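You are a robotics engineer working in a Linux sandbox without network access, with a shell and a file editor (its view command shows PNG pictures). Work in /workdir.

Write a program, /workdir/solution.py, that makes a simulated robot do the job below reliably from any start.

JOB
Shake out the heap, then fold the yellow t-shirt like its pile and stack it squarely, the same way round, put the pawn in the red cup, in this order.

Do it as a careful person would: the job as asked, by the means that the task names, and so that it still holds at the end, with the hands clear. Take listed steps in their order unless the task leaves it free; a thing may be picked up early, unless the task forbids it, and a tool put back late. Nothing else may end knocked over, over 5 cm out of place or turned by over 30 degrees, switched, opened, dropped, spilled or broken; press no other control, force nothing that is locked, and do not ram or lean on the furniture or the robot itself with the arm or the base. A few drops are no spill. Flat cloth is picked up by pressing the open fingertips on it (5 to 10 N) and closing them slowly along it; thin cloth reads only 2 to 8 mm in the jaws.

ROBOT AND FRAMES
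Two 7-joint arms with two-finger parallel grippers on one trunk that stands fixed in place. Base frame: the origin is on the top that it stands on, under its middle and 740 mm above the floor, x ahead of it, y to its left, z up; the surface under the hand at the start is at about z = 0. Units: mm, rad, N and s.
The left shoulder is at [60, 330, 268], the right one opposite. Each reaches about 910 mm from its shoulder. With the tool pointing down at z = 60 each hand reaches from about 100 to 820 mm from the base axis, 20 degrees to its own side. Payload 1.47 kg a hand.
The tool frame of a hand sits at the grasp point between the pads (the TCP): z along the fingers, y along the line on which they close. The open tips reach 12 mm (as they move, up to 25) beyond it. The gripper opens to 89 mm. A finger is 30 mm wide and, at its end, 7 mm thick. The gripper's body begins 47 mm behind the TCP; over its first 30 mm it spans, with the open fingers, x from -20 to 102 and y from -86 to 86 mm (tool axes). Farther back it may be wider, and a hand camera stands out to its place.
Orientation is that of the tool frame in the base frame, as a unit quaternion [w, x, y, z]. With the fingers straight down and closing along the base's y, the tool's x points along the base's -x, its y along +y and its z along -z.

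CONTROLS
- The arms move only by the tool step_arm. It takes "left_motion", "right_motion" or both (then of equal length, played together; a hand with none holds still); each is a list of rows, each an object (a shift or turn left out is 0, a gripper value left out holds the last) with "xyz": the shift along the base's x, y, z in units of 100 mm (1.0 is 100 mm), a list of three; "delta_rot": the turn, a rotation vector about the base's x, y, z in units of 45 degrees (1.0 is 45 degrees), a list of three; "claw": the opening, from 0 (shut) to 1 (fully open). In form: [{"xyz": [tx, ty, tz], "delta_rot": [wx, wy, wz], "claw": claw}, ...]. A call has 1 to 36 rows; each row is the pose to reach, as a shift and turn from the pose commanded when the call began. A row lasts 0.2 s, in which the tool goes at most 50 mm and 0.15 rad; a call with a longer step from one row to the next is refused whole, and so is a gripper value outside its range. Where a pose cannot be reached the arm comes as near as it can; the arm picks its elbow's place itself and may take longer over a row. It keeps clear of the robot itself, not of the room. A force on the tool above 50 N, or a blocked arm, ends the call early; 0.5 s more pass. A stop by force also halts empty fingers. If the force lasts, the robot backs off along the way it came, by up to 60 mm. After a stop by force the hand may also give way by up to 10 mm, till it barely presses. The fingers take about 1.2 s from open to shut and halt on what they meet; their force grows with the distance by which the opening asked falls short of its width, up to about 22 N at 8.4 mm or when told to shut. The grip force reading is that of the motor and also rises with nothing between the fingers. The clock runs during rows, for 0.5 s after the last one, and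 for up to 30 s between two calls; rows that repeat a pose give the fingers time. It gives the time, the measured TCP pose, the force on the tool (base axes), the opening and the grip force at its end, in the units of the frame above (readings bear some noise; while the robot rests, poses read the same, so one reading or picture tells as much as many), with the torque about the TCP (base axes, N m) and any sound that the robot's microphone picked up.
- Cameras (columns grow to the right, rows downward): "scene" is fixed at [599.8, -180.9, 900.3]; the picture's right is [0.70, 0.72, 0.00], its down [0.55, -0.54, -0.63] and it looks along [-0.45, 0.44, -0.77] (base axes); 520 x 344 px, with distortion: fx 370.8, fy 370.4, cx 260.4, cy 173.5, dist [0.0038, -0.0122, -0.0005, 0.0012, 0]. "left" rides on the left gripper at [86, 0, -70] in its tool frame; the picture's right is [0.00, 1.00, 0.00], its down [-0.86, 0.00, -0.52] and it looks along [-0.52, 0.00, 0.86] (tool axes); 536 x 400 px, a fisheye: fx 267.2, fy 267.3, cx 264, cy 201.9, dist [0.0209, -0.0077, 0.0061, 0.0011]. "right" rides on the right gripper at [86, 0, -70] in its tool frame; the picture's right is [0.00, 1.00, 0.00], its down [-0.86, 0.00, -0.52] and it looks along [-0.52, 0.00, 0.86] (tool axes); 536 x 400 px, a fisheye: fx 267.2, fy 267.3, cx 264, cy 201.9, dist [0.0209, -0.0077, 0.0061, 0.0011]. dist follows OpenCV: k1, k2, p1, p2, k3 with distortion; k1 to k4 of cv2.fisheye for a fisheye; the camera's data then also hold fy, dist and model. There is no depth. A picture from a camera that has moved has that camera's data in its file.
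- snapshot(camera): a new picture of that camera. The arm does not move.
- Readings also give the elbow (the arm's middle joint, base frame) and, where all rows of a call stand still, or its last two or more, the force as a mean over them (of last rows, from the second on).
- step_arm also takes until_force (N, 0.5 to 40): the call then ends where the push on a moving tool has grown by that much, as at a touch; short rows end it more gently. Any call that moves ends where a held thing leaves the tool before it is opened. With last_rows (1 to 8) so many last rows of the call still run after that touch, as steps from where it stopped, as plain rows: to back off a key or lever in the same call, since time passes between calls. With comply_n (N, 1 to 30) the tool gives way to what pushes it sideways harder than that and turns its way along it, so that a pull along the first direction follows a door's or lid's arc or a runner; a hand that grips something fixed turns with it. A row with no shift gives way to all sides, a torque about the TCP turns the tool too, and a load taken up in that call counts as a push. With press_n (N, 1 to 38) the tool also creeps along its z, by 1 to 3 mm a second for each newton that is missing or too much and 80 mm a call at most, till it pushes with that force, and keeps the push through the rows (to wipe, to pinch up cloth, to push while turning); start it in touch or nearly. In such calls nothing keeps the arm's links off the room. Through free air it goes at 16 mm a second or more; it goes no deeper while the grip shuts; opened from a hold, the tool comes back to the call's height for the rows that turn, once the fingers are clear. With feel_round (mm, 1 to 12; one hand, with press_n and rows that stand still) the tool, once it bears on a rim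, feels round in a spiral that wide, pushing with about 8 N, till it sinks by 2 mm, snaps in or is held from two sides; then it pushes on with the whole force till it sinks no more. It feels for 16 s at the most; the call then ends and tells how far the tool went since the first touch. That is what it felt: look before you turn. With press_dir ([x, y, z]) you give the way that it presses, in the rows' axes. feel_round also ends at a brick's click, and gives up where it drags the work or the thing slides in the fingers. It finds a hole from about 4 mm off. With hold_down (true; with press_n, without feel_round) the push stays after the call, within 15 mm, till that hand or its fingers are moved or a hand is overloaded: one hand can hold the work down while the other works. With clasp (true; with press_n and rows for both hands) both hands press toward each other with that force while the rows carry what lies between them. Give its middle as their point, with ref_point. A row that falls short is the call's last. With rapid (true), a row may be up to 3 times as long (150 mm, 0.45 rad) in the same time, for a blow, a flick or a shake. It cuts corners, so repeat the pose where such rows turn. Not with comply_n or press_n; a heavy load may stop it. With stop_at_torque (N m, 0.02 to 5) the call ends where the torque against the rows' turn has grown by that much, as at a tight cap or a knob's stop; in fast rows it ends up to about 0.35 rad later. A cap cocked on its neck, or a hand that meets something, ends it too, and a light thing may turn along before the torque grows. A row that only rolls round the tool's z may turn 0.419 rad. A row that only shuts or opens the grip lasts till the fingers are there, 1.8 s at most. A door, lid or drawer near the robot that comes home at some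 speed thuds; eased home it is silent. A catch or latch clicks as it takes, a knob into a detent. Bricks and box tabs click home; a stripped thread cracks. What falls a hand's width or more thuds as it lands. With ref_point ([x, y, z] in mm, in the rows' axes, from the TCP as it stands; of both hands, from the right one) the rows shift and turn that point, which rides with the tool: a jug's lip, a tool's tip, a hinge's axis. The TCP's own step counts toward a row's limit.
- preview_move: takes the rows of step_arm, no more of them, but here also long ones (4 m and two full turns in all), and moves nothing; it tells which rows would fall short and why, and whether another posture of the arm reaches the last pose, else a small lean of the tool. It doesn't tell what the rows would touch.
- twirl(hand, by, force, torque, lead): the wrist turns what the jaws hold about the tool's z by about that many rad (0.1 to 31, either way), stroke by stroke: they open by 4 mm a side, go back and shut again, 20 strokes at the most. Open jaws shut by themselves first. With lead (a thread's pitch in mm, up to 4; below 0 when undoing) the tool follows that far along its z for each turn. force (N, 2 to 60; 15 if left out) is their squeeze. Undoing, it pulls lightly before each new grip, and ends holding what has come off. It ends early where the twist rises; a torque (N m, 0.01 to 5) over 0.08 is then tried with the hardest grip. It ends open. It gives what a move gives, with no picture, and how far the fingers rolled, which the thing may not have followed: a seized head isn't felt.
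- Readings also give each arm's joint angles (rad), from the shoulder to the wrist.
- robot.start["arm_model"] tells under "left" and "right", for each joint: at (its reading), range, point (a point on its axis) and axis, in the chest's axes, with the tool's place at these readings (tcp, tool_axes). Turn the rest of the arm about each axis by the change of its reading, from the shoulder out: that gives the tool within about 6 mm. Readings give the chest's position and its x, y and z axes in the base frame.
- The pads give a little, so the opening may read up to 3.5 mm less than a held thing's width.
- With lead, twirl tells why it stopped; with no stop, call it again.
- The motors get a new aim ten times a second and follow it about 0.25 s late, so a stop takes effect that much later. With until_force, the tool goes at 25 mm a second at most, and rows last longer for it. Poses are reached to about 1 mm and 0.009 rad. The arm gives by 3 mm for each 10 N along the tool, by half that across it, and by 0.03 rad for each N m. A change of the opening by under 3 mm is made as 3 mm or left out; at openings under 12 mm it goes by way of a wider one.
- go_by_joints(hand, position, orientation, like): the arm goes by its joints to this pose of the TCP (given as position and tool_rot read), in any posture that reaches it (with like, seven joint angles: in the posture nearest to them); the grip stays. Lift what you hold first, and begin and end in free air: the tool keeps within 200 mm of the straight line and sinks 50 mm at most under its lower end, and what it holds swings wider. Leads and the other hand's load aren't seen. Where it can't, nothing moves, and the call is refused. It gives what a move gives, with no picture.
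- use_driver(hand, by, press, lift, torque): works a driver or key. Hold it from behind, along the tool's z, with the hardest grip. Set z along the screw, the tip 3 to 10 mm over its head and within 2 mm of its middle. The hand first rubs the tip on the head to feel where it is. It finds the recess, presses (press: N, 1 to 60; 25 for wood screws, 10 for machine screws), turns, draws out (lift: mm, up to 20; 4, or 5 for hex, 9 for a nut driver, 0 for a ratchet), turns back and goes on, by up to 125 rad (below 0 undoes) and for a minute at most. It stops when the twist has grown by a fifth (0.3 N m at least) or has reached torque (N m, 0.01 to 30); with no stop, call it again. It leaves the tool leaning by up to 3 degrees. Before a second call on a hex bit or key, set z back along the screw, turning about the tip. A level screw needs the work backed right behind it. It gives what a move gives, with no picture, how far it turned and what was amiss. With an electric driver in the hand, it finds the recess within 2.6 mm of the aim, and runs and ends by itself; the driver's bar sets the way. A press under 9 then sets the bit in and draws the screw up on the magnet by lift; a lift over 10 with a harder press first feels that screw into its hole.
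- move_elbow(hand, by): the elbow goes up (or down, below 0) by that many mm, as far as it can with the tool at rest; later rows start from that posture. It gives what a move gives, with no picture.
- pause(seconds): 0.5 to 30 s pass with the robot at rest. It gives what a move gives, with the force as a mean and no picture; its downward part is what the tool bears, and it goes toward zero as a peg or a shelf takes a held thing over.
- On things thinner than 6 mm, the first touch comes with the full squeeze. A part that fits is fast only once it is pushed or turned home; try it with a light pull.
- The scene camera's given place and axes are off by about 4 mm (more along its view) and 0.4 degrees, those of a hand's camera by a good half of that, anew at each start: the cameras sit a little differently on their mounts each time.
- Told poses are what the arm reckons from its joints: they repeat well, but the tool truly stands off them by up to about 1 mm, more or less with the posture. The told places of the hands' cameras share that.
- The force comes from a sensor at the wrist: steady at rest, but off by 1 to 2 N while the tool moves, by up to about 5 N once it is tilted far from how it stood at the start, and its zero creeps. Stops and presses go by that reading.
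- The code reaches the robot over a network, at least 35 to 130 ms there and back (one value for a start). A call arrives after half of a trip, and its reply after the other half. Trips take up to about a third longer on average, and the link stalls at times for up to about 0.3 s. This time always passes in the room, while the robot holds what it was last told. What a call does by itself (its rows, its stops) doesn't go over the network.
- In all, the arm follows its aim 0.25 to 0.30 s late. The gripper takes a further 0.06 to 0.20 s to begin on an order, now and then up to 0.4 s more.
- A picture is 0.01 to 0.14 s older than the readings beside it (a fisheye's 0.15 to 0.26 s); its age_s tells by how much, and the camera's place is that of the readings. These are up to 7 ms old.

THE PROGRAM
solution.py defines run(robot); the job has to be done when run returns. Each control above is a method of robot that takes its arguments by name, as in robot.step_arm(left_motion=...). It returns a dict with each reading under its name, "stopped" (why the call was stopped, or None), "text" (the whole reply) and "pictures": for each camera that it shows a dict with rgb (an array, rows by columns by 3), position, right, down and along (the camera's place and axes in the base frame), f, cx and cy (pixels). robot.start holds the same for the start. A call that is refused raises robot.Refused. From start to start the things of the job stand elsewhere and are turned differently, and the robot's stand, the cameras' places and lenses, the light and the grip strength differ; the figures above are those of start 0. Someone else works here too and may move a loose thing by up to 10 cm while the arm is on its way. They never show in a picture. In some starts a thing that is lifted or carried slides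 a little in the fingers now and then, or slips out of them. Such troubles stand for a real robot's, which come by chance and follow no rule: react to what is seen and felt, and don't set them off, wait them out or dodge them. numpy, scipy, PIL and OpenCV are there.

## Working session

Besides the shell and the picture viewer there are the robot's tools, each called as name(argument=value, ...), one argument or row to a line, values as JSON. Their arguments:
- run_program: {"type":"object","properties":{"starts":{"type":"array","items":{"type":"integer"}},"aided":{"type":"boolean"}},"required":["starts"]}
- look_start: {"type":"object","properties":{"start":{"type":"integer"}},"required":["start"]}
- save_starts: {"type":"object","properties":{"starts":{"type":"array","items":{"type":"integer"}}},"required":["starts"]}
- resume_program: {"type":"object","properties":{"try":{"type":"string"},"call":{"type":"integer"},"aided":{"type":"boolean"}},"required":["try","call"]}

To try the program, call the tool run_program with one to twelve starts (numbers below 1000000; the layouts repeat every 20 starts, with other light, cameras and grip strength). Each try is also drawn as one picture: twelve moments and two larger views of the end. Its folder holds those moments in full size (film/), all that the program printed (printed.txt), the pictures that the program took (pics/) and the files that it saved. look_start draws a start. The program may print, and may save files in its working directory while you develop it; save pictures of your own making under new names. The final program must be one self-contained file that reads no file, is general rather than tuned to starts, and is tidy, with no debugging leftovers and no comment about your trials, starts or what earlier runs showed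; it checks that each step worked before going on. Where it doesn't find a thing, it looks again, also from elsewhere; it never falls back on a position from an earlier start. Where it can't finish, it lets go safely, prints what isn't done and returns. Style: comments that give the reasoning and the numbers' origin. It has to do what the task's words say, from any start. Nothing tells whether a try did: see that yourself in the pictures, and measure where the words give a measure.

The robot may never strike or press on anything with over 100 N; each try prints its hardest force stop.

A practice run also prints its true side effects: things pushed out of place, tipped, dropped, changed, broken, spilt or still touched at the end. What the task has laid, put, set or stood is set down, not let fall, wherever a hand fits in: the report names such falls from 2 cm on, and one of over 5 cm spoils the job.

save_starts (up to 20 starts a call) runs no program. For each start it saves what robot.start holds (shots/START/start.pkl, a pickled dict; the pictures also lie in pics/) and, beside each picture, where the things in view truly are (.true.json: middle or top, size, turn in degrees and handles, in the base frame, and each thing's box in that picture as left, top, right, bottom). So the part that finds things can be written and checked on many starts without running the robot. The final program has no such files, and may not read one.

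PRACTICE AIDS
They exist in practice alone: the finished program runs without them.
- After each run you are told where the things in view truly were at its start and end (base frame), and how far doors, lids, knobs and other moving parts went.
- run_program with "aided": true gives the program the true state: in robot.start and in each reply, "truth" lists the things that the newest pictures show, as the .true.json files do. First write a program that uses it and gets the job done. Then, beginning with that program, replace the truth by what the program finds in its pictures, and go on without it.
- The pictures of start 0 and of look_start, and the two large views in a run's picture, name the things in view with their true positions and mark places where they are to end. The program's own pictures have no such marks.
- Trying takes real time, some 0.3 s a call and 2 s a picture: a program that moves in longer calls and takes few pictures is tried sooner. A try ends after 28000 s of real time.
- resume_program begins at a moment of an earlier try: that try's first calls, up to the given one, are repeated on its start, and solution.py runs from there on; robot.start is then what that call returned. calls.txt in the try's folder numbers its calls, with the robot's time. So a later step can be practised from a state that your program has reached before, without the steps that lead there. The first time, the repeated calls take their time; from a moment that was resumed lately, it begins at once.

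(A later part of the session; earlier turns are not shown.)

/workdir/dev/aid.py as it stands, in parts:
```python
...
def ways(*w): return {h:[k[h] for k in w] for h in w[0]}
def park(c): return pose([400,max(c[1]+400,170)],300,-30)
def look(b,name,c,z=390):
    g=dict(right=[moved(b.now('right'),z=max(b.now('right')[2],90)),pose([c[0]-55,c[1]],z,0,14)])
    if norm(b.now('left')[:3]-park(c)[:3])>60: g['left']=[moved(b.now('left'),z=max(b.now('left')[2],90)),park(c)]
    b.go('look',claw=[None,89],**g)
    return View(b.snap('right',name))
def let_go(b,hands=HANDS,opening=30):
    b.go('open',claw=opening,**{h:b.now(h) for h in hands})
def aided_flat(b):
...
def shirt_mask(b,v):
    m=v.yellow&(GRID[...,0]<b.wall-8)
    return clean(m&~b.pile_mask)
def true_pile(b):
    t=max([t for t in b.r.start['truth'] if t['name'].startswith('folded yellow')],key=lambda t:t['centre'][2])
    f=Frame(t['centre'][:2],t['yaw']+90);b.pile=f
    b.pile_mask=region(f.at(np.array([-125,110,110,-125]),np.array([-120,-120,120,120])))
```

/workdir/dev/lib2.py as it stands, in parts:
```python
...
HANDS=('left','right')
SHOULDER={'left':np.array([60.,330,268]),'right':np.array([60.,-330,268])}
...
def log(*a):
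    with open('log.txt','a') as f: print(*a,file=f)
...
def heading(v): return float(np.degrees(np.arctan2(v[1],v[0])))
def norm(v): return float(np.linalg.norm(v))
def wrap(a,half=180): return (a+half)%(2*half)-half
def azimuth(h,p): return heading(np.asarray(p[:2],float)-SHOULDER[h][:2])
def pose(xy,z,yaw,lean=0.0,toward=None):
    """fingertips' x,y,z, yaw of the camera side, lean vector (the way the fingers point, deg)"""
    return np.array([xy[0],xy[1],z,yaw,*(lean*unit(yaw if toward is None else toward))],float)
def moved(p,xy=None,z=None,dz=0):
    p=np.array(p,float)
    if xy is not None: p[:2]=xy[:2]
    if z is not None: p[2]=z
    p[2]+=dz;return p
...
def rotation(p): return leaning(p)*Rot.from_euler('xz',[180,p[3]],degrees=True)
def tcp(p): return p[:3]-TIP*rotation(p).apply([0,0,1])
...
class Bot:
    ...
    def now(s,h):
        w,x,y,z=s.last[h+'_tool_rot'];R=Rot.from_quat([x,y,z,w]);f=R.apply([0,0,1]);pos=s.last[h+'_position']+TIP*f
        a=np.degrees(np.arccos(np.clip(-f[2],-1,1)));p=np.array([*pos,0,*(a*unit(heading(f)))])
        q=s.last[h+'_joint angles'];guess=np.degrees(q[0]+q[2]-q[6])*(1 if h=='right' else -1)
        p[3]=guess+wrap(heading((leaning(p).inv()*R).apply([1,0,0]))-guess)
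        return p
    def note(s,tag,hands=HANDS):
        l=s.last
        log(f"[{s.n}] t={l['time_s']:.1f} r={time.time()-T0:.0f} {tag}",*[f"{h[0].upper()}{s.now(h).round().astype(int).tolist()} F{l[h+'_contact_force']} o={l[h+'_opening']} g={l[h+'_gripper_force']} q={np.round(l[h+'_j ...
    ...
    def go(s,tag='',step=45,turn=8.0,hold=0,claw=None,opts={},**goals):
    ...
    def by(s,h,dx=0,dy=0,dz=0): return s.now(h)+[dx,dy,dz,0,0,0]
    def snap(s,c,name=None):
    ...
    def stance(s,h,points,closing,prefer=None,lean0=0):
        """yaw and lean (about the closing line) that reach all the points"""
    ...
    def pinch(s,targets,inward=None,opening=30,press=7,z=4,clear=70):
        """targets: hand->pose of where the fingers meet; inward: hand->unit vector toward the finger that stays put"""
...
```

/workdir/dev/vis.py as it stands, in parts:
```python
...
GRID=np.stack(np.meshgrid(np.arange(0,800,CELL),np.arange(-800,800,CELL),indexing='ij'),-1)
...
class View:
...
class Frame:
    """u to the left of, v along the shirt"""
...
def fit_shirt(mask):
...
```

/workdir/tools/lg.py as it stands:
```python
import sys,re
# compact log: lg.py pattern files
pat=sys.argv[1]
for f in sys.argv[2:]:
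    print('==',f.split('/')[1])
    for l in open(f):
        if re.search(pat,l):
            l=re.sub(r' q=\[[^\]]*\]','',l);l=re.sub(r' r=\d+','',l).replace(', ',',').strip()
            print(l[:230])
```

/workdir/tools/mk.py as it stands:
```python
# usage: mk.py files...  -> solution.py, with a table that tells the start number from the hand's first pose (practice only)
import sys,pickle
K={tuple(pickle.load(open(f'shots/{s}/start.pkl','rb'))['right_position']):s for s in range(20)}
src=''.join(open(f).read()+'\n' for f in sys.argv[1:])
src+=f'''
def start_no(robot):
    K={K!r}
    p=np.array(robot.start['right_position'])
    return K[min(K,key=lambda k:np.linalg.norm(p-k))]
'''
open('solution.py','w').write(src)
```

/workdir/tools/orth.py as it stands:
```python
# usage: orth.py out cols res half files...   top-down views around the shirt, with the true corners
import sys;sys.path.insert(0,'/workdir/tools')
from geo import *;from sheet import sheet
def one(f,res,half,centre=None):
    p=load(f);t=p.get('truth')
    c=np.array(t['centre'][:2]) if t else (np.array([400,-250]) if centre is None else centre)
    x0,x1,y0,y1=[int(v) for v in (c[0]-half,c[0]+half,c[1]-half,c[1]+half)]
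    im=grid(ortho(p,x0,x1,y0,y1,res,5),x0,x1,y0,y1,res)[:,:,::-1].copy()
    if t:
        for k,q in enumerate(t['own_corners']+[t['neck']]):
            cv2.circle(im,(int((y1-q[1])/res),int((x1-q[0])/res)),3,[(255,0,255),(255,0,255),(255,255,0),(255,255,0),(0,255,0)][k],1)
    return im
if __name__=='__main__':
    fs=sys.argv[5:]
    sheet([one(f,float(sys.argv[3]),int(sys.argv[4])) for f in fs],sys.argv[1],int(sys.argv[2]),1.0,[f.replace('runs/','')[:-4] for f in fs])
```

View /workdir/view/a.png

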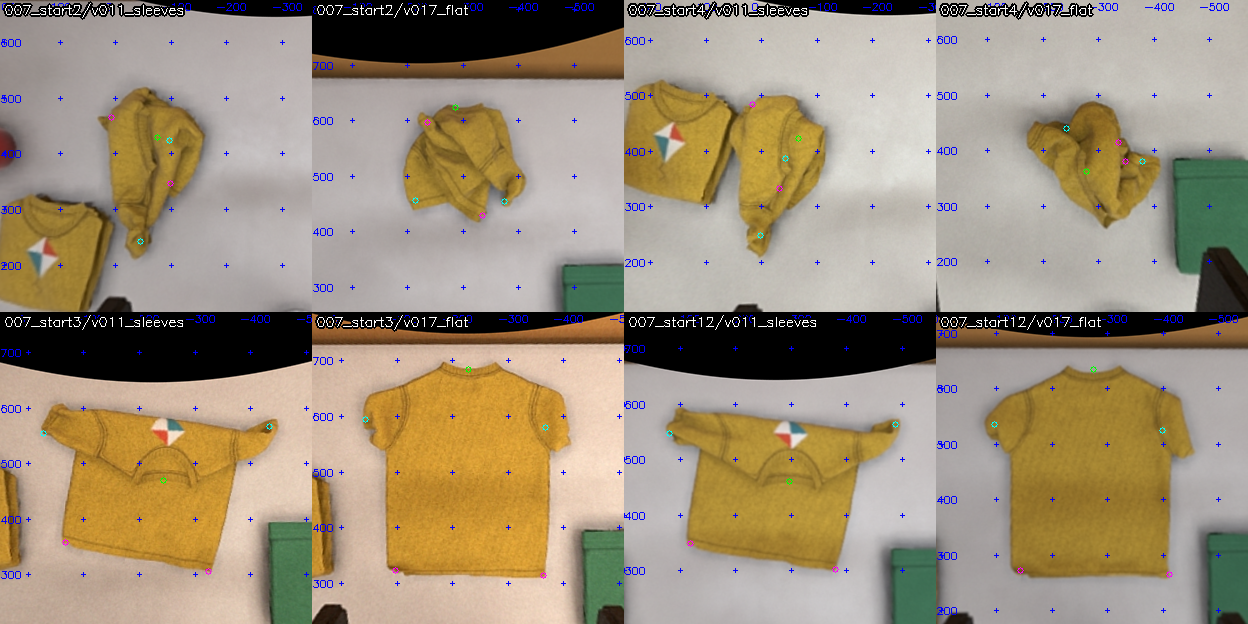

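```bash
cd /workdir; cat >> dev/lib2.py <<'E'

    def swing(s,h,p,tag='swing'):
        """by the joints, into the posture with the elbow straight up"""
        sg=1 if h=='right' else -1;az=azimuth(h,p);r=norm(tcp(p)[:2]-SHOULDER[h][:2])
        like=[sg*np.radians(az),(r-480)/300+(330-p[2])/500,0,2.0,0,1.2,sg*np.radians(az-p[3])]
        x,y,z,w=rotation(p).as_quat()
        try: s.last=s.r.go_by_joints(hand=h,position=tcp(p).tolist(),orientation=[w,x,y,z],like=like)
        except s.r.Refused as e: log('REFUSED',e);return s.go(tag,**{h:p})
        s.n+=1;s.note(tag,[h])
E
python3 - <<'E'
s=open('/workdir/dev/aid.py').read()
old=s[s.index('def look('):s.index('def let_go')]
new='''def look(b,name,c,z=390):
    up={h:moved(b.now(h),z=110) for h in HANDS if b.now(h)[2]<100}
    if up: b.go('up',**up)
    if norm(b.now('left')[:3]-park(c)[:3])>60: b.swing('left',park(c))
    b.go('look',claw=89,right=pose([c[0]-55,c[1]],z,0,14))
    return View(b.snap('right',name))
'''
open('/workdir/dev/aid.py','w').write(s.replace(old,new))
E
cat > dev/e6.py <<'E'
def fold_point(b,h,fr,side,u,v,line,V,opening):
    """carry the cloth at (u,v) over the line u=line on that side"""
    P=fr.at(side*u,v);r=u-line;Q=fr.at(side*(line-r+4),v);inw=-side*fr.u
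    p=b.stance(h,[P,Q],fr.a+90)
    ok=b.pinch({h:p},{h:inw},opening)
    p=b.now(h);way=[]
    for t in np.radians([35,70,105,140,180]):
        q=moved(p,fr.at(side*(line+2+(r-2)*np.cos(t)),v),max(p[2],6)+V['k']*r*np.sin(t)+8*t/np.pi)
        way.append(q)
    b.go('fold',step=18,**{h:way})
    q=b.now(h)
    b.go('open',claw=30,step=[10,12,40],**{h:[moved(q,q[:2]),moved(q,q[:2]+inw*V['sweep'],dz=3),moved(q,q[:2]+inw*V['sweep'],dz=50)]})
def pair(b,fr,uv,end,inset,half=66,tilt=0):
    T={}
    for side in (1,-1):
        v0=(end*uv[np.abs(uv[:,0]-side*half)<10,1]).max();h='left' if side*fr.u[1]>0 else 'right'
        p=pose(fr.at(side*half,end*(v0-inset)),0,-90 if h=='left' else 90,15,heading(-side*fr.u))
        p[3]+=wrap(fr.a,90);p[4:]-=end*fr.v*tilt;T[h]=p
    return T
def run(robot):
    b=Bot(robot);s=start_no(robot);true_pile(b);pl=b.pile
    base=dict(order='hs',k=.9,sweep=30,op=30,half='hem',carry='one',hemv=60,line=85,tilt=0,cop=30,cin=22,lay=0,press=7,ctilt=0)
    V={**base,**{0:dict(lay=35),3:dict(half='collar',lay=35),1:dict(order='sh',cop=45,cin=35),5:dict(carry='two',tilt=15),7:dict(carry='strip'),8:dict(half='collar',order='sh'),10:dict(carry='open2',ctilt=25,cop=45,cin=30,press=10),
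       12:dict(tilt=15,order='sh'),13:dict(half='collar',carry='two'),17:dict(carry='open1',ctilt=35,cop=55,cin=35,tilt=-15)}[s]}
    log('START',s,V)
    c=aided_flat(b)
    m=shirt_mask(b,look(b,'flat',c));fr,e=fit_shirt(m);log('fit',fr.o,fr.a,e.mean())
    for side in (1,-1):
        for part in V['order']:
            uv=fr.uv(GRID[m])*[side,1]
            v0={'s':265,'h':V['hemv'],'m':150}[part]
            u=uv[np.abs(uv[:,1]-v0)<12,0].max()
            log(part,side,'u',u)
            if u>V['line']+12: fold_point(b,'right',fr,side,u-V['op']+8,v0,V['line'],V,V['op'])
            m=shirt_mask(b,look(b,f'side{part}',c,330))
    end=-1 if V['half']=='hem' and V['carry']!='strip' else 1
    T=pair(b,fr,fr.uv(GRID[m]),end,22 if end<0 else 28,tilt=V['tilt'])
    b.pinch(T,{h:-end*fr.v for h in HANDS},30 if end<0 else 36,z=8,press=V['press'])
    def at(T,v,z,sg,lean=0):
        o={}
        for h in T:
            side=0 if len(T)==1 else (1 if h=='left' else -1)
            p=b.now(h);p[3]+=wrap(pl.a-fr.a,90);p[4:]=-15*side*pl.u-sg*pl.v*lean
            if len(T)==1: p[3]=pl.a+90
            o[h]=moved(p,pl.at(side*66,sg*v),z)
        return o
    if V['carry']=='strip':
        b.go('lift',step=35,**{h:[moved(b.now(h),b.now(h)[:2]-fr.v*d,z) for d,z in((50,150),(160,300),(260,420))] for h in T})
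        b.snap('scene','hang')
        b.go('place',step=30,**ways(*[at(T,v,z,-1) for v,z in((95,430),(95,395),(20,350),(-60,270),(-85,215),(-10,190),(50,130),(75,62))]))
        let_go(b)
    else:
        way={h:[] for h in HANDS}
        for t in np.radians([30,60,90,120,150,180]):
            for h in HANDS:
                p=b.now(h);r=(180 if end<0 else 188)-fr.uv(p)[1]
                q=moved(p,p[:2]+fr.v*r*(1-np.cos(t)),p[2]+.85*abs(r)*np.sin(t)+14*t/np.pi);q[4:]+=end*fr.v*V['tilt']*t/np.pi;way[h].append(q)
        b.go('half',step=35,**way)
        b.go('open',claw=30,step=[10,12,40],**{h:[b.now(h),moved(b.now(h),b.now(h)[:2]-end*fr.v*20,dz=3),moved(b.now(h),b.now(h)[:2]-end*fr.v*20,dz=60)] for h in HANDS})
        c=fr.at(0,183-end*95);m=shirt_mask(b,look(b,'packet',c,300))
        uv=fr.uv(GRID[m]);lo,hi=np.percentile(uv,0.5,0),np.percentile(uv,99.5,0);log('packet',hi-lo)
        fr=Frame(fr.at(*(lo+hi)/2),fr.a);uv=fr.uv(GRID[m])
        if V['carry'].startswith('open'): end=-end
        if V['carry'] in('one','open1'):
            v0=(end*uv[np.abs(uv[:,0])<10,1]).max()
            p=pose(fr.at(0,end*(v0-V['cin'])),0,fr.a-90);p[4:]-=end*fr.v*V['ctilt'];T={'right':p}
        else: T=pair(b,fr,uv,end,V['cin'],tilt=V['ctilt'])
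        b.pinch(T,{h:-end*fr.v for h in T},V['cop'],z=14+V['cop']/2*np.sin(np.radians(V['ctilt'])),press=V['press'])
        def upright(h,d,z):
            p=moved(b.now(h),b.now(h)[:2]-end*fr.v*d,z);p[4:]-=fr.v*(p[4:]@fr.v);return p
        b.go('lift',step=30,**{h:[upright(h,45,110),upright(h,110,250)] for h in T})
        b.snap('scene','hang')
        sg=-1 if V['carry']=='one' else 1 if V['carry']=='open1' else 1 if (V['carry']=='two') else -1
        if V['carry']=='open1': b.go('turn',right=pose(b.now('right'),250,pl.a+90))
        if len(T)==1: b.swing('left',pose([430,420+max(0,pl.o[1]-130)],330,-30))
        b.go('place',step=[35,25,25,25,25],**ways(*[at(T,v,z,sg,V['lay']*k) for v,z,k in((-95,260,0),(-80,205,0),(-5,165,.3),(50,115,.7),(78,55,1))]))
        b.go('open',claw=30,step=[10,12,40],**{h:[b.now(h),moved(b.now(h),b.now(h)[:2]+sg*pl.v*20,dz=5),moved(b.now(h),b.now(h)[:2]+sg*pl.v*20,dz=60)] for h in T})
    b.go('up',**{h:b.by(h,dz=100) for h in T})
    if len(T)>1: b.swing('left',pose([430,420+max(0,pl.o[1]-130)],330,-30))
    b.go('clear',right=pose(pl.o-[30,0],280,0,10),claw=89);b.snap('right','placed');b.snap('scene','end')
E
sed -i 's/b.swing(.left.,pose(\[430,420+max(0,pl.o\[1\]-130)\],330,-30))/b.swing("left",pose([520,330+max(0,pl.o[1]-110)],330,-10))/' dev/e6.py
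python3 tools/mk.py dev/lib2.py dev/vis.py dev/aid.py dev/e6.py; python3 -c "import ast;ast.parse(open('solution.py').read())"
```

```text
(no output)
```

run_program(
  starts=[0,1,3,5,7,8,10,12,13,17],
  aided=true,
)

```text
start 0: the program crashed; ended at 143 s after 64 calls; force stops 0; side effects: kite tee is still touched; picture: runs/008_start0/film.png
truly, at the start (base frame, mm): yellow t-shirt middle [369.0, 13.0, 35.0], its own corners (two of the hem, then the upper outer ends) [[468.0, 31.0, 2.0], [381.0, 50.0, 2.0], [291.0, 76.0, 6.0], [407.0, -79.0, 1.0]], the middle of its top edge [273.0, -24.0, 8.0], 22% lying open; pawn middle [217.0, 608.0, 23.0], turned -74.0 degrees; red cup middle [342.0, 625.0, 29.0], turned -106.0 degrees; folded yellow t-shirt middle [399.0, 292.0, 30.0], turned -66.0 degrees; folded yellow t-shirt middle [396.0, 287.0, 10.0], turned -69.0 degrees
truly, at the end (base frame, mm): yellow t-shirt middle [562.0, 106.0, 86.0], its own corners (two of the hem, then the upper outer ends) [[625.0, 130.0, 7.0], [630.0, 127.0, 209.0], [565.0, 120.0, 33.0], [538.0, 63.0, 47.0]], the middle of its top edge [607.0, 165.0, 2.0], 15% lying open; pawn middle [217.0, 608.0, 23.0], turned -74.0 degrees; red cup middle [342.0, 625.0, 29.0], turned -106.0 degrees; folded yellow t-shirt middle [399.0, 292.0, 30.0], turned -66.0 degrees; folded yellow t-shirt middle [396.0, 287.0, 10.0], turned -69.0 degrees
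Traceback (most recent call last):
  File "solution.py", line 290, in run
    b.go('place',step=[35,25,25,25,25],**ways(*[at(T,v,z,sg,V['lay']*k) for v,z,k in((-95,260,0),(-80,205,0),(-5,165,.3),(50,115,.7),(78,55,1))]))
    ~~~~^^^^^^^^^^^^^^^^^^^^^^^^^^^^^^^^^^^^^^^^^^^^^^^^^^^^^^^^^^^^^^^^^^^^^^^^^^^^^^^^^^^^^^^^^^^^^^^^^^^^^^^^^^^^^^^^^^^^^^^^^^^^^^^^^^^^^^^^^^
  File "solution.py", line 68, in go
    return s.play(paths,tag,**opts)
           ~~~~~~^^^^^^^^^^^^^^^^^^
  File "solution.py", line 55, in play
    s.last=s.r.step_arm(**args,**kw);s.n+=1;s.note(tag,paths)
           ~~~~~~~~~~~~^^^^^^^^^^^^^
Refused: row 1 steps farther than a row can; nothing moved

start 1: the program ran to its end; ended at 167 s after 69 calls; force stops 1, the hardest at 58 N; side effects: none; picture: runs/008_start1/film.png
truly, at the start (base frame, mm): yellow t-shirt middle [319.0, -237.0, 35.0], its own corners (two of the hem, then the upper outer ends) [[418.0, -219.0, 2.0], [331.0, -200.0, 2.0], [241.0, -174.0, 6.0], [357.0, -329.0, 1.0]], the middle of its top edge [223.0, -274.0, 8.0], 22% lying open; pawn middle [277.0, 366.0, 23.0], turned -62.0 degrees; red cup middle [367.0, 284.0, 29.0], turned -105.0 degrees; folded yellow t-shirt middle [211.0, 98.0, 30.0], turned -102.0 degrees; folded yellow t-shirt middle [202.0, 92.0, 10.0], turned -104.0 degrees
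truly, at the end (base frame, mm): yellow t-shirt middle [216.0, 96.0, 61.0], its own corners (two of the hem, then the upper outer ends) [[237.0, 117.0, 42.0], [238.0, 91.0, 42.0], [222.0, 61.0, 50.0], [249.0, 134.0, 72.0]], the middle of its top edge [310.0, 61.0, 30.0], 27% lying open; pawn middle [277.0, 366.0, 23.0], turned -62.0 degrees; red cup middle [367.0, 284.0, 29.0], turned -105.0 degrees; folded yellow t-shirt middle [211.0, 98.0, 30.0], turned -102.0 degrees; folded yellow t-shirt middle [202.0, 92.0, 10.0], turned -104.0 degrees

start 3: the program ran to its end; ended at 152 s after 68 calls; force stops 0; side effects: none; picture: runs/008_start3/film.png
truly, at the start (base frame, mm): yellow t-shirt middle [369.0, -187.0, 35.0], its own corners (two of the hem, then the upper outer ends) [[468.0, -169.0, 2.0], [381.0, -150.0, 2.0], [291.0, -124.0, 6.0], [407.0, -279.0, 1.0]], the middle of its top edge [273.0, -224.0, 8.0], 22% lying open; pawn middle [210.0, 421.0, 23.0], turned -114.0 degrees; red cup middle [336.0, 450.0, 29.0], turned -84.0 degrees; folded yellow t-shirt middle [402.0, 108.0, 30.0], turned -81.0 degrees; folded yellow t-shirt middle [397.0, 104.0, 10.0], turned -84.0 degrees
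truly, at the end (base frame, mm): yellow t-shirt middle [469.0, 51.0, 35.0], its own corners (two of the hem, then the upper outer ends) [[486.0, -40.0, 13.0], [430.0, -104.0, 26.0], [499.0, 37.0, 13.0], [359.0, 141.0, 69.0]], the middle of its top edge [469.0, 170.0, 44.0], 36% lying open; pawn middle [210.0, 421.0, 23.0], turned -114.0 degrees; red cup middle [336.0, 450.0, 29.0], turned -84.0 degrees; folded yellow t-shirt middle [402.0, 108.0, 30.0], turned -81.0 degrees; folded yellow t-shirt middle [397.0, 104.0, 10.0], turned -84.0 degrees

start 5: the program ran to its end; ended at 148 s after 69 calls; force stops 1, the hardest at 50 N; side effects: pressed on wallx- with the arm or base; picture: runs/008_start5/film.png
truly, at the start (base frame, mm): yellow t-shirt middle [319.0, -237.0, 35.0], its own corners (two of the hem, then the upper outer ends) [[418.0, -219.0, 2.0], [331.0, -200.0, 2.0], [241.0, -174.0, 6.0], [357.0, -329.0, 1.0]], the middle of its top edge [223.0, -274.0, 8.0], 22% lying open; pawn middle [157.0, 268.0, 23.0], turned -67.0 degrees; red cup middle [321.0, 273.0, 29.0], turned -110.0 degrees; folded yellow t-shirt middle [274.0, 69.0, 30.0], turned -75.0 degrees; folded yellow t-shirt middle [270.0, 64.0, 10.0], turned -78.0 degrees
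truly, at the end (base frame, mm): yellow t-shirt middle [292.0, -102.0, 15.0], its own corners (two of the hem, then the upper outer ends) [[307.0, -58.0, 18.0], [167.0, -101.0, 13.0], [332.0, -91.0, 29.0], [296.0, -141.0, 15.0]], the middle of its top edge [429.0, -148.0, 2.0], 36% lying open; pawn middle [157.0, 268.0, 23.0], turned -67.0 degrees; red cup middle [321.0, 273.0, 29.0], turned -110.0 degrees; folded yellow t-shirt middle [274.0, 69.0, 30.0], turned -75.0 degrees; folded yellow t-shirt middle [270.0, 64.0, 10.0], turned -78.0 degrees

start 7: the program ran to its end; ended at 132 s after 60 calls; force stops 1, the hardest at 68 N; side effects: pressed on wallx- with the arm or base; picture: runs/008_start7/film.png
truly, at the start (base frame, mm): yellow t-shirt middle [319.0, -237.0, 35.0], its own corners (two of the hem, then the upper outer ends) [[418.0, -219.0, 2.0], [331.0, -200.0, 2.0], [241.0, -174.0, 6.0], [357.0, -329.0, 1.0]], the middle of its top edge [223.0, -274.0, 8.0], 22% lying open; pawn middle [175.0, 244.0, 23.0], turned -78.0 degrees; red cup middle [272.0, 350.0, 29.0], turned -122.0 degrees; folded yellow t-shirt middle [345.0, 107.0, 30.0], turned -78.0 degrees; folded yellow t-shirt middle [340.0, 103.0, 10.0], turned -80.0 degrees
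truly, at the end (base frame, mm): yellow t-shirt middle [246.0, -24.0, 32.0], its own corners (two of the hem, then the upper outer ends) [[312.0, -53.0, 3.0], [240.0, 9.0, 5.0], [283.0, -116.0, 1.0], [235.0, 61.0, 1.0]], the middle of its top edge [190.0, -22.0, 9.0], 25% lying open; pawn middle [175.0, 244.0, 23.0], turned -78.0 degrees; red cup middle [272.0, 350.0, 29.0], turned -122.0 degrees; folded yellow t-shirt middle [345.0, 107.0, 30.0], turned -78.0 degrees; folded yellow t-shirt middle [340.0, 103.0, 10.0], turned -80.0 degrees

start 8: the program ran to its end; ended at 140 s after 67 calls; force stops 0; side effects: none; picture: runs/008_start8/film.png
truly, at the start (base frame, mm): yellow t-shirt middle [319.0, -237.0, 35.0], its own corners (two of the hem, then the upper outer ends) [[418.0, -219.0, 2.0], [331.0, -200.0, 2.0], [241.0, -174.0, 6.0], [357.0, -329.0, 1.0]], the middle of its top edge [223.0, -274.0, 8.0], 22% lying open; pawn middle [161.0, 214.0, 23.0], turned -65.0 degrees; red cup middle [281.0, 384.0, 29.0], turned -64.0 degrees; folded yellow t-shirt middle [257.0, 69.0, 30.0], turned -99.0 degrees; folded yellow t-shirt middle [249.0, 62.0, 10.0], turned -102.0 degrees
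truly, at the end (base frame, mm): yellow t-shirt middle [337.0, 0.0, 34.0], its own corners (two of the hem, then the upper outer ends) [[343.0, -133.0, 23.0], [340.0, -116.0, 17.0], [423.0, 33.0, 12.0], [204.0, 109.0, 75.0]], the middle of its top edge [360.0, 73.0, 38.0], 33% lying open; pawn middle [161.0, 214.0, 23.0], turned -65.0 degrees; red cup middle [281.0, 384.0, 29.0], turned -64.0 degrees; folded yellow t-shirt middle [257.0, 69.0, 30.0], turned -99.0 degrees; folded yellow t-shirt middle [249.0, 62.0, 10.0], turned -102.0 degrees

start 10: the program ran to its end; ended at 150 s after 68 calls; force stops 0; side effects: none; picture: runs/008_start10/film.png
truly, at the start (base frame, mm): yellow t-shirt middle [319.0, -237.0, 35.0], its own corners (two of the hem, then the upper outer ends) [[418.0, -219.0, 2.0], [331.0, -200.0, 2.0], [241.0, -174.0, 6.0], [357.0, -329.0, 1.0]], the middle of its top edge [223.0, -274.0, 8.0], 22% lying open; pawn middle [170.0, 366.0, 23.0], turned -97.0 degrees; red cup middle [354.0, 343.0, 29.0], turned -96.0 degrees; folded yellow t-shirt middle [350.0, 10.0, 30.0], turned -99.0 degrees; folded yellow t-shirt middle [342.0, 4.0, 10.0], turned -101.0 degrees
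truly, at the end (base frame, mm): yellow t-shirt middle [531.0, -275.0, 14.0], its own corners (two of the hem, then the upper outer ends) [[621.0, -318.0, 6.0], [626.0, -240.0, 14.0], [540.0, -213.0, 20.0], [493.0, -326.0, 11.0]], the middle of its top edge [631.0, -281.0, 2.0], 28% lying open; pawn middle [170.0, 366.0, 23.0], turned -97.0 degrees; red cup middle [354.0, 343.0, 29.0], turned -96.0 degrees; folded yellow t-shirt middle [350.0, 10.0, 30.0], turned -99.0 degrees; folded yellow t-shirt middle [342.0, 4.0, 10.0], turned -101.0 degrees

start 12: the program ran to its end; ended at 152 s after 69 calls; force stops 0; side effects: none; picture: runs/008_start12/film.png
truly, at the start (base frame, mm): yellow t-shirt middle [319.0, -237.0, 35.0], its own corners (two of the hem, then the upper outer ends) [[418.0, -219.0, 2.0], [331.0, -200.0, 2.0], [241.0, -174.0, 6.0], [357.0, -329.0, 1.0]], the middle of its top edge [223.0, -274.0, 8.0], 22% lying open; pawn middle [220.0, 234.0, 23.0], turned -55.0 degrees; red cup middle [367.0, 291.0, 29.0], turned -116.0 degrees; folded yellow t-shirt middle [254.0, 98.0, 30.0], turned -82.0 degrees; folded yellow t-shirt middle [249.0, 93.0, 10.0], turned -85.0 degrees
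truly, at the end (base frame, mm): yellow t-shirt middle [349.0, 13.0, 31.0], its own corners (two of the hem, then the upper outer ends) [[275.0, 65.0, 42.0], [248.0, 57.0, 50.0], [410.0, 32.0, 28.0], [389.0, -33.0, 33.0]], the middle of its top edge [473.0, -64.0, 2.0], 39% lying open; pawn middle [220.0, 234.0, 23.0], turned -55.0 degrees; red cup middle [367.0, 291.0, 29.0], turned -116.0 degrees; folded yellow t-shirt middle [254.0, 98.0, 30.0], turned -82.0 degrees; folded yellow t-shirt middle [249.0, 93.0, 10.0], turned -85.0 degrees

start 13: the program ran to its end; ended at 151 s after 67 calls; force stops 1, the hardest at 60 N; side effects: pressed on wallx- with the arm or base; picture: runs/008_start13/film.png
truly, at the start (base frame, mm): yellow t-shirt middle [319.0, -237.0, 35.0], its own corners (two of the hem, then the upper outer ends) [[418.0, -219.0, 2.0], [331.0, -200.0, 2.0], [241.0, -174.0, 6.0], [357.0, -329.0, 1.0]], the middle of its top edge [223.0, -274.0, 8.0], 22% lying open; pawn middle [186.0, 369.0, 23.0], turned -70.0 degrees; red cup middle [410.0, 235.0, 29.0], turned -85.0 degrees; folded yellow t-shirt middle [319.0, -10.0, 30.0], turned -64.0 degrees; folded yellow t-shirt middle [316.0, -17.0, 10.0], turned -67.0 degrees
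truly, at the end (base frame, mm): yellow t-shirt middle [310.0, -170.0, 27.0], its own corners (two of the hem, then the upper outer ends) [[277.0, -229.0, 2.0], [303.0, -156.0, 1.0], [356.0, -193.0, 9.0], [254.0, -93.0, 51.0]], the middle of its top edge [342.0, -214.0, 25.0], 24% lying open; pawn middle [186.0, 369.0, 23.0], turned -70.0 degrees; red cup middle [410.0, 235.0, 29.0], turned -85.0 degrees; folded yellow t-shirt middle [319.0, -10.0, 30.0], turned -65.0 degrees; folded yellow t-shirt middle [316.0, -17.0, 10.0], turned -67.0 degrees

start 17: the program ran to its end; ended at 151 s after 69 calls; force stops 0; side effects: none; picture: runs/008_start17/film.png
truly, at the start (base frame, mm): yellow t-shirt middle [319.0, -237.0, 35.0], its own corners (two of the hem, then the upper outer ends) [[418.0, -219.0, 2.0], [331.0, -200.0, 2.0], [241.0, -174.0, 6.0], [357.0, -329.0, 1.0]], the middle of its top edge [223.0, -274.0, 8.0], 22% lying open; pawn middle [184.0, 282.0, 23.0], turned -122.0 degrees; red cup middle [357.0, 314.0, 29.0], turned -74.0 degrees; folded yellow t-shirt middle [376.0, 67.0, 30.0], turned -63.0 degrees; folded yellow t-shirt middle [373.0, 60.0, 10.0], turned -66.0 degrees
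truly, at the end (base frame, mm): yellow t-shirt middle [530.0, -276.0, 14.0], its own corners (two of the hem, then the upper outer ends) [[623.0, -326.0, 10.0], [636.0, -213.0, 5.0], [507.0, -249.0, 19.0], [495.0, -339.0, 14.0]], the middle of its top edge [631.0, -276.0, 2.0], 29% lying open; pawn middle [184.0, 282.0, 23.0], turned -122.0 degrees; red cup middle [357.0, 314.0, 29.0], turned -74.0 degrees; folded yellow t-shirt middle [376.0, 67.0, 30.0], turned -63.0 degrees; folded yellow t-shirt middle [373.0, 60.0, 10.0], turned -66.0 degrees
```

```bash
cd /workdir; python3 tools/orth.py view/a.png 7 1.6 170 runs/008_start{0,1,3,5,8,10,12,13,17}/v*packet.png runs/008_start{1,3,8,12}/v*placed.png; for s in 0 1 3 5 7 8 10 12 13 17; do python3 tools/lg.py 'pinch|lift|place |STOP|REFUS' runs/008_start$s/log.txt | awk '/==/||/^\[(4[4-9]|5|6)/'; done | sed 's/ F\[[^]]*\]//g' | cut -c1-190
```

```text
== 008_start0
[44] t=103.0 pinch R[582,-162,5,0,1,0] o=2.0 g=21.7
[51] t=116.6 pinch L[325,49,9,-91,0,-17] o=0.0 g=17.1 R[327,-91,12,89,0,17] o=2.9 g=9.7
[59] t=135.0 pinch R[508,-29,9,-90,0,0] o=2.3 g=21.9
[60] t=137.8 lift R[618,-30,249,-90,0,0] o=2.3 g=21.8
[63] t=142.4 place R[563,117,253,-7,0,0] o=2.3 g=22.0  NOTE right hand out of reach,approached as far as the arm can: row 11 (row 11: the arm is stretched; short by 6.0 mm and 0.052 rad)
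== 008_start1
[44] t=110.1 pinch R[329,-353,5,0,0,0] o=3.2 g=27.6
[51] t=123.0 pinch L[319,-210,6,-90,0,-16] o=3.2 g=27.6 R[292,-336,8,90,0,15] o=4.0 g=3.9
[54] t=134.8 up L[588,-181,100,-81,-6,-13] o=28.8 g=0.0 R[610,-319,111,100,4,15] o=29.5 g=0.1 STOP stopped in row 2 (right hand): the force on the tool passed its limit at 58 N (the readings
[59] t=147.7 pinch R[483,-261,11,-90,0,0] o=2.9 g=27.9
[60] t=150.5 lift R[593,-262,250,-90,0,0] o=2.9 g=27.3
[63] t=160.4 place R[134,114,54,78,0,0] o=2.9 g=28.0
== 008_start3
[44] t=102.5 pinch R[581,-365,4,0,0,0] o=3.2 g=22.4
[51] t=115.7 pinch L[641,-140,81,-88,0,-15] o=0.0 g=18.9 R[661,-289,80,90,0,16] o=0.0 g=18.7
[58] t=132.3 pinch R[580,-214,6,-90,0,0] o=3.2 g=4.9
[59] t=135.0 lift R[470,-214,250,-90,0,0] o=3.2 g=4.9
[62] t=144.2 place R[335,97,74,99,31,5] o=2.6 g=3.3
[63] t=145.1 place R[325,96,55,99,35,6] o=2.9 g=3.2
== 008_start5
[44] t=100.4 pinch R[527,-419,4,-1,1,0] o=3.2 g=9.0
[51] t=113.4 pinch L[278,-200,81,-89,14,-18] o=0.0 g=22.1 R[285,-339,94,87,16,17] o=0.0 g=22.4
[59] t=132.1 pinch L[270,-198,13,-91,0,-18] o=1.1 g=27.8 R[281,-338,16,89,0,17] o=2.1 g=5.5
[60] t=134.8 lift L[381,-200,247,-91,-1,-17] o=1.1 g=27.8 R[390,-339,251,89,0,18] o=2.1 g=5.5
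[62] t=137.6 place L[240,1,251,-81,3,-17] o=1.1 g=27.4 R[271,-134,259,99,-3,18] o=2.1 g=5.8 STOP stopped in row 9 (right hand): the force on the tool passed its limit at 50 N (the readings a
== 008_start7
[44] t=101.7 pinch R[532,-397,4,0,0,0] o=3.2 g=7.4
[51] t=115.2 pinch L[601,-199,7,-90,0,-17] o=1.2 g=28.2 R[612,-341,11,90,0,17] o=0.0 g=22.7
[52] t=119.1 lift L[340,-201,421,-90,0,-17] o=1.2 g=28.4 R[351,-338,423,90,0,18] o=0.0 g=22.2
[54] t=123.0 place L[277,15,404,-84,2,-20] o=1.2 g=28.4 R[302,-104,431,97,-2,18] o=0.0 g=22.4 STOP stopped in row 10 (left hand): the force on the tool passed its limit at 68 N (the readings
== 008_start8
[44] t=95.5 pinch R[326,-365,5,-1,0,0] o=3.2 g=28.0
[51] t=107.0 pinch L[600,-189,92,-88,0,-14] o=0.0 g=22.3 R[601,-342,76,89,0,15] o=0.0 g=22.5
[58] t=122.7 pinch R[532,-275,6,-91,0,0] o=3.6 g=7.4
[59] t=125.3 lift R[420,-272,247,-91,0,0] o=3.2 g=7.3
[62] t=134.2 place R[181,80,54,81,0,0] o=2.9 g=5.6
== 008_start10
[44] t=101.7 pinch R[530,-409,5,0,1,0] o=2.8 g=27.7
[51] t=115.2 pinch L[278,-203,6,-90,0,-17] o=4.0 g=4.2 R[280,-341,10,90,0,18] o=2.0 g=28.0
[58] t=131.9 over L[568,-105,154,-74,-18,-11] o=44.4 g=0.0 R[578,-319,153,67,-15,11] o=44.8 g=0.0 STOP stopped in row 11 (right hand): the arm was blocked (hand on something outside); the co
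[59] t=133.5 pinch L[544,-106,149,-74,-18,-11] o=0.0 g=21.3 R[554,-318,149,67,-15,11] o=0.0 g=18.1  NOTE hardest press of base,trunk or arm so far: 41 N
[60] t=136.1 lift L[433,-106,250,-73,0,-11] o=0.0 g=21.2 R[445,-319,251,67,0,11] o=0.0 g=17.8  NOTE hardest press of base,trunk or arm so far: 41 N
[62] t=141.0 place L[283,91,55,-82,-2,-16] o=0.0 g=21.8 R[262,-44,55,56,2,16] o=0.0 g=17.9  NOTE hardest press of base,trunk or arm so far: 41 N
[64] t=145.2 up L[261,93,116,-83,-3,-16] o=30.0 g=0.0 R[241,-43,117,57,2,16] o=30.0 g=0.0 STOP stopped in row 2 (left hand): the arm was blocked (hand on the other arm); the commanded pose i
== 008_start12
[44] t=99.7 pinch R[323,-393,3,-1,0,0] o=1.5 g=22.5
[51] t=112.5 pinch L[291,-210,49,-91,15,-15] o=0.0 g=16.6 R[288,-341,77,89,15,15] o=0.0 g=18.4
[59] t=131.9 pinch R[286,-265,8,-91,0,0] o=1.5 g=22.2
[60] t=134.5 lift R[396,-267,250,-91,0,0] o=1.5 g=22.6
[63] t=143.9 place R[187,88,75,98,0,0] o=1.5 g=22.8
[64] t=144.7 place R[177,87,56,98,0,0] o=1.5 g=23.6
== 008_start13
[44] t=106.3 pinch R[533,-406,4,0,0,0] o=4.3 g=4.4
[51] t=119.2 pinch L[596,-206,77,-90,0,-15] o=0.0 g=22.6 R[611,-336,46,90,0,15] o=0.0 g=22.9
[58] t=135.6 pinch L[539,-187,10,-90,0,-17] o=0.0 g=11.8 R[534,-330,12,90,0,17] o=2.3 g=6.4
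[59] t=138.2 lift L[430,-188,250,-90,0,-17] o=0.0 g=22.3 R[423,-328,251,90,0,18] o=2.0 g=6.4
[61] t=141.0 place L[232,-19,254,-66,5,-18] o=0.0 g=22.0 R[288,-141,261,114,-6,18] o=2.3 g=6.5 STOP stopped in row 10 (left hand): the force on the tool passed its limit at 60 N (the reading
[62] t=143.2 open L[244,-12,267,-67,5,-17] o=30.0 g=0.1 R[307,-132,289,114,-5,18] o=30.4 g=0.2 STOP stopped in row 5 (left hand): the arm was blocked (forearm on something outside); the comm
[63] t=145.1 up L[243,-14,302,-67,5,-17] o=30.0 g=0.1 R[306,-133,326,114,-5,18] o=30.4 g=0.0 STOP stopped in row 3 (left hand): the arm was blocked; the commanded pose is now the measured on
== 008_start17
[44] t=97.3 pinch R[530,-413,4,-1,0,0] o=2.4 g=28.1
[51] t=110.8 pinch L[282,-198,8,-91,-14,-17] o=2.4 g=27.8 R[285,-337,11,88,-14,18] o=2.0 g=5.2
[58] t=127.3 over R[562,-274,177,-59,-18,1] o=54.8 g=0.1 STOP stopped in row 10 (right hand): the arm was blocked (hand on something outside); the commanded pose is now the NOTE hardest pres
[59] t=129.0 pinch R[533,-273,174,-59,-18,1] o=0.0 g=22.4  NOTE hardest press of base,trunk or arm so far: 58 N
[60] t=131.4 lift R[424,-271,251,-59,1,0] o=0.0 g=22.6  NOTE hardest press of base,trunk or arm so far: 58 N
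[64] t=143.8 place R[446,103,55,117,0,0] o=0.0 g=23.5  NOTE hardest press of base,trunk or arm so far: 58 N
```

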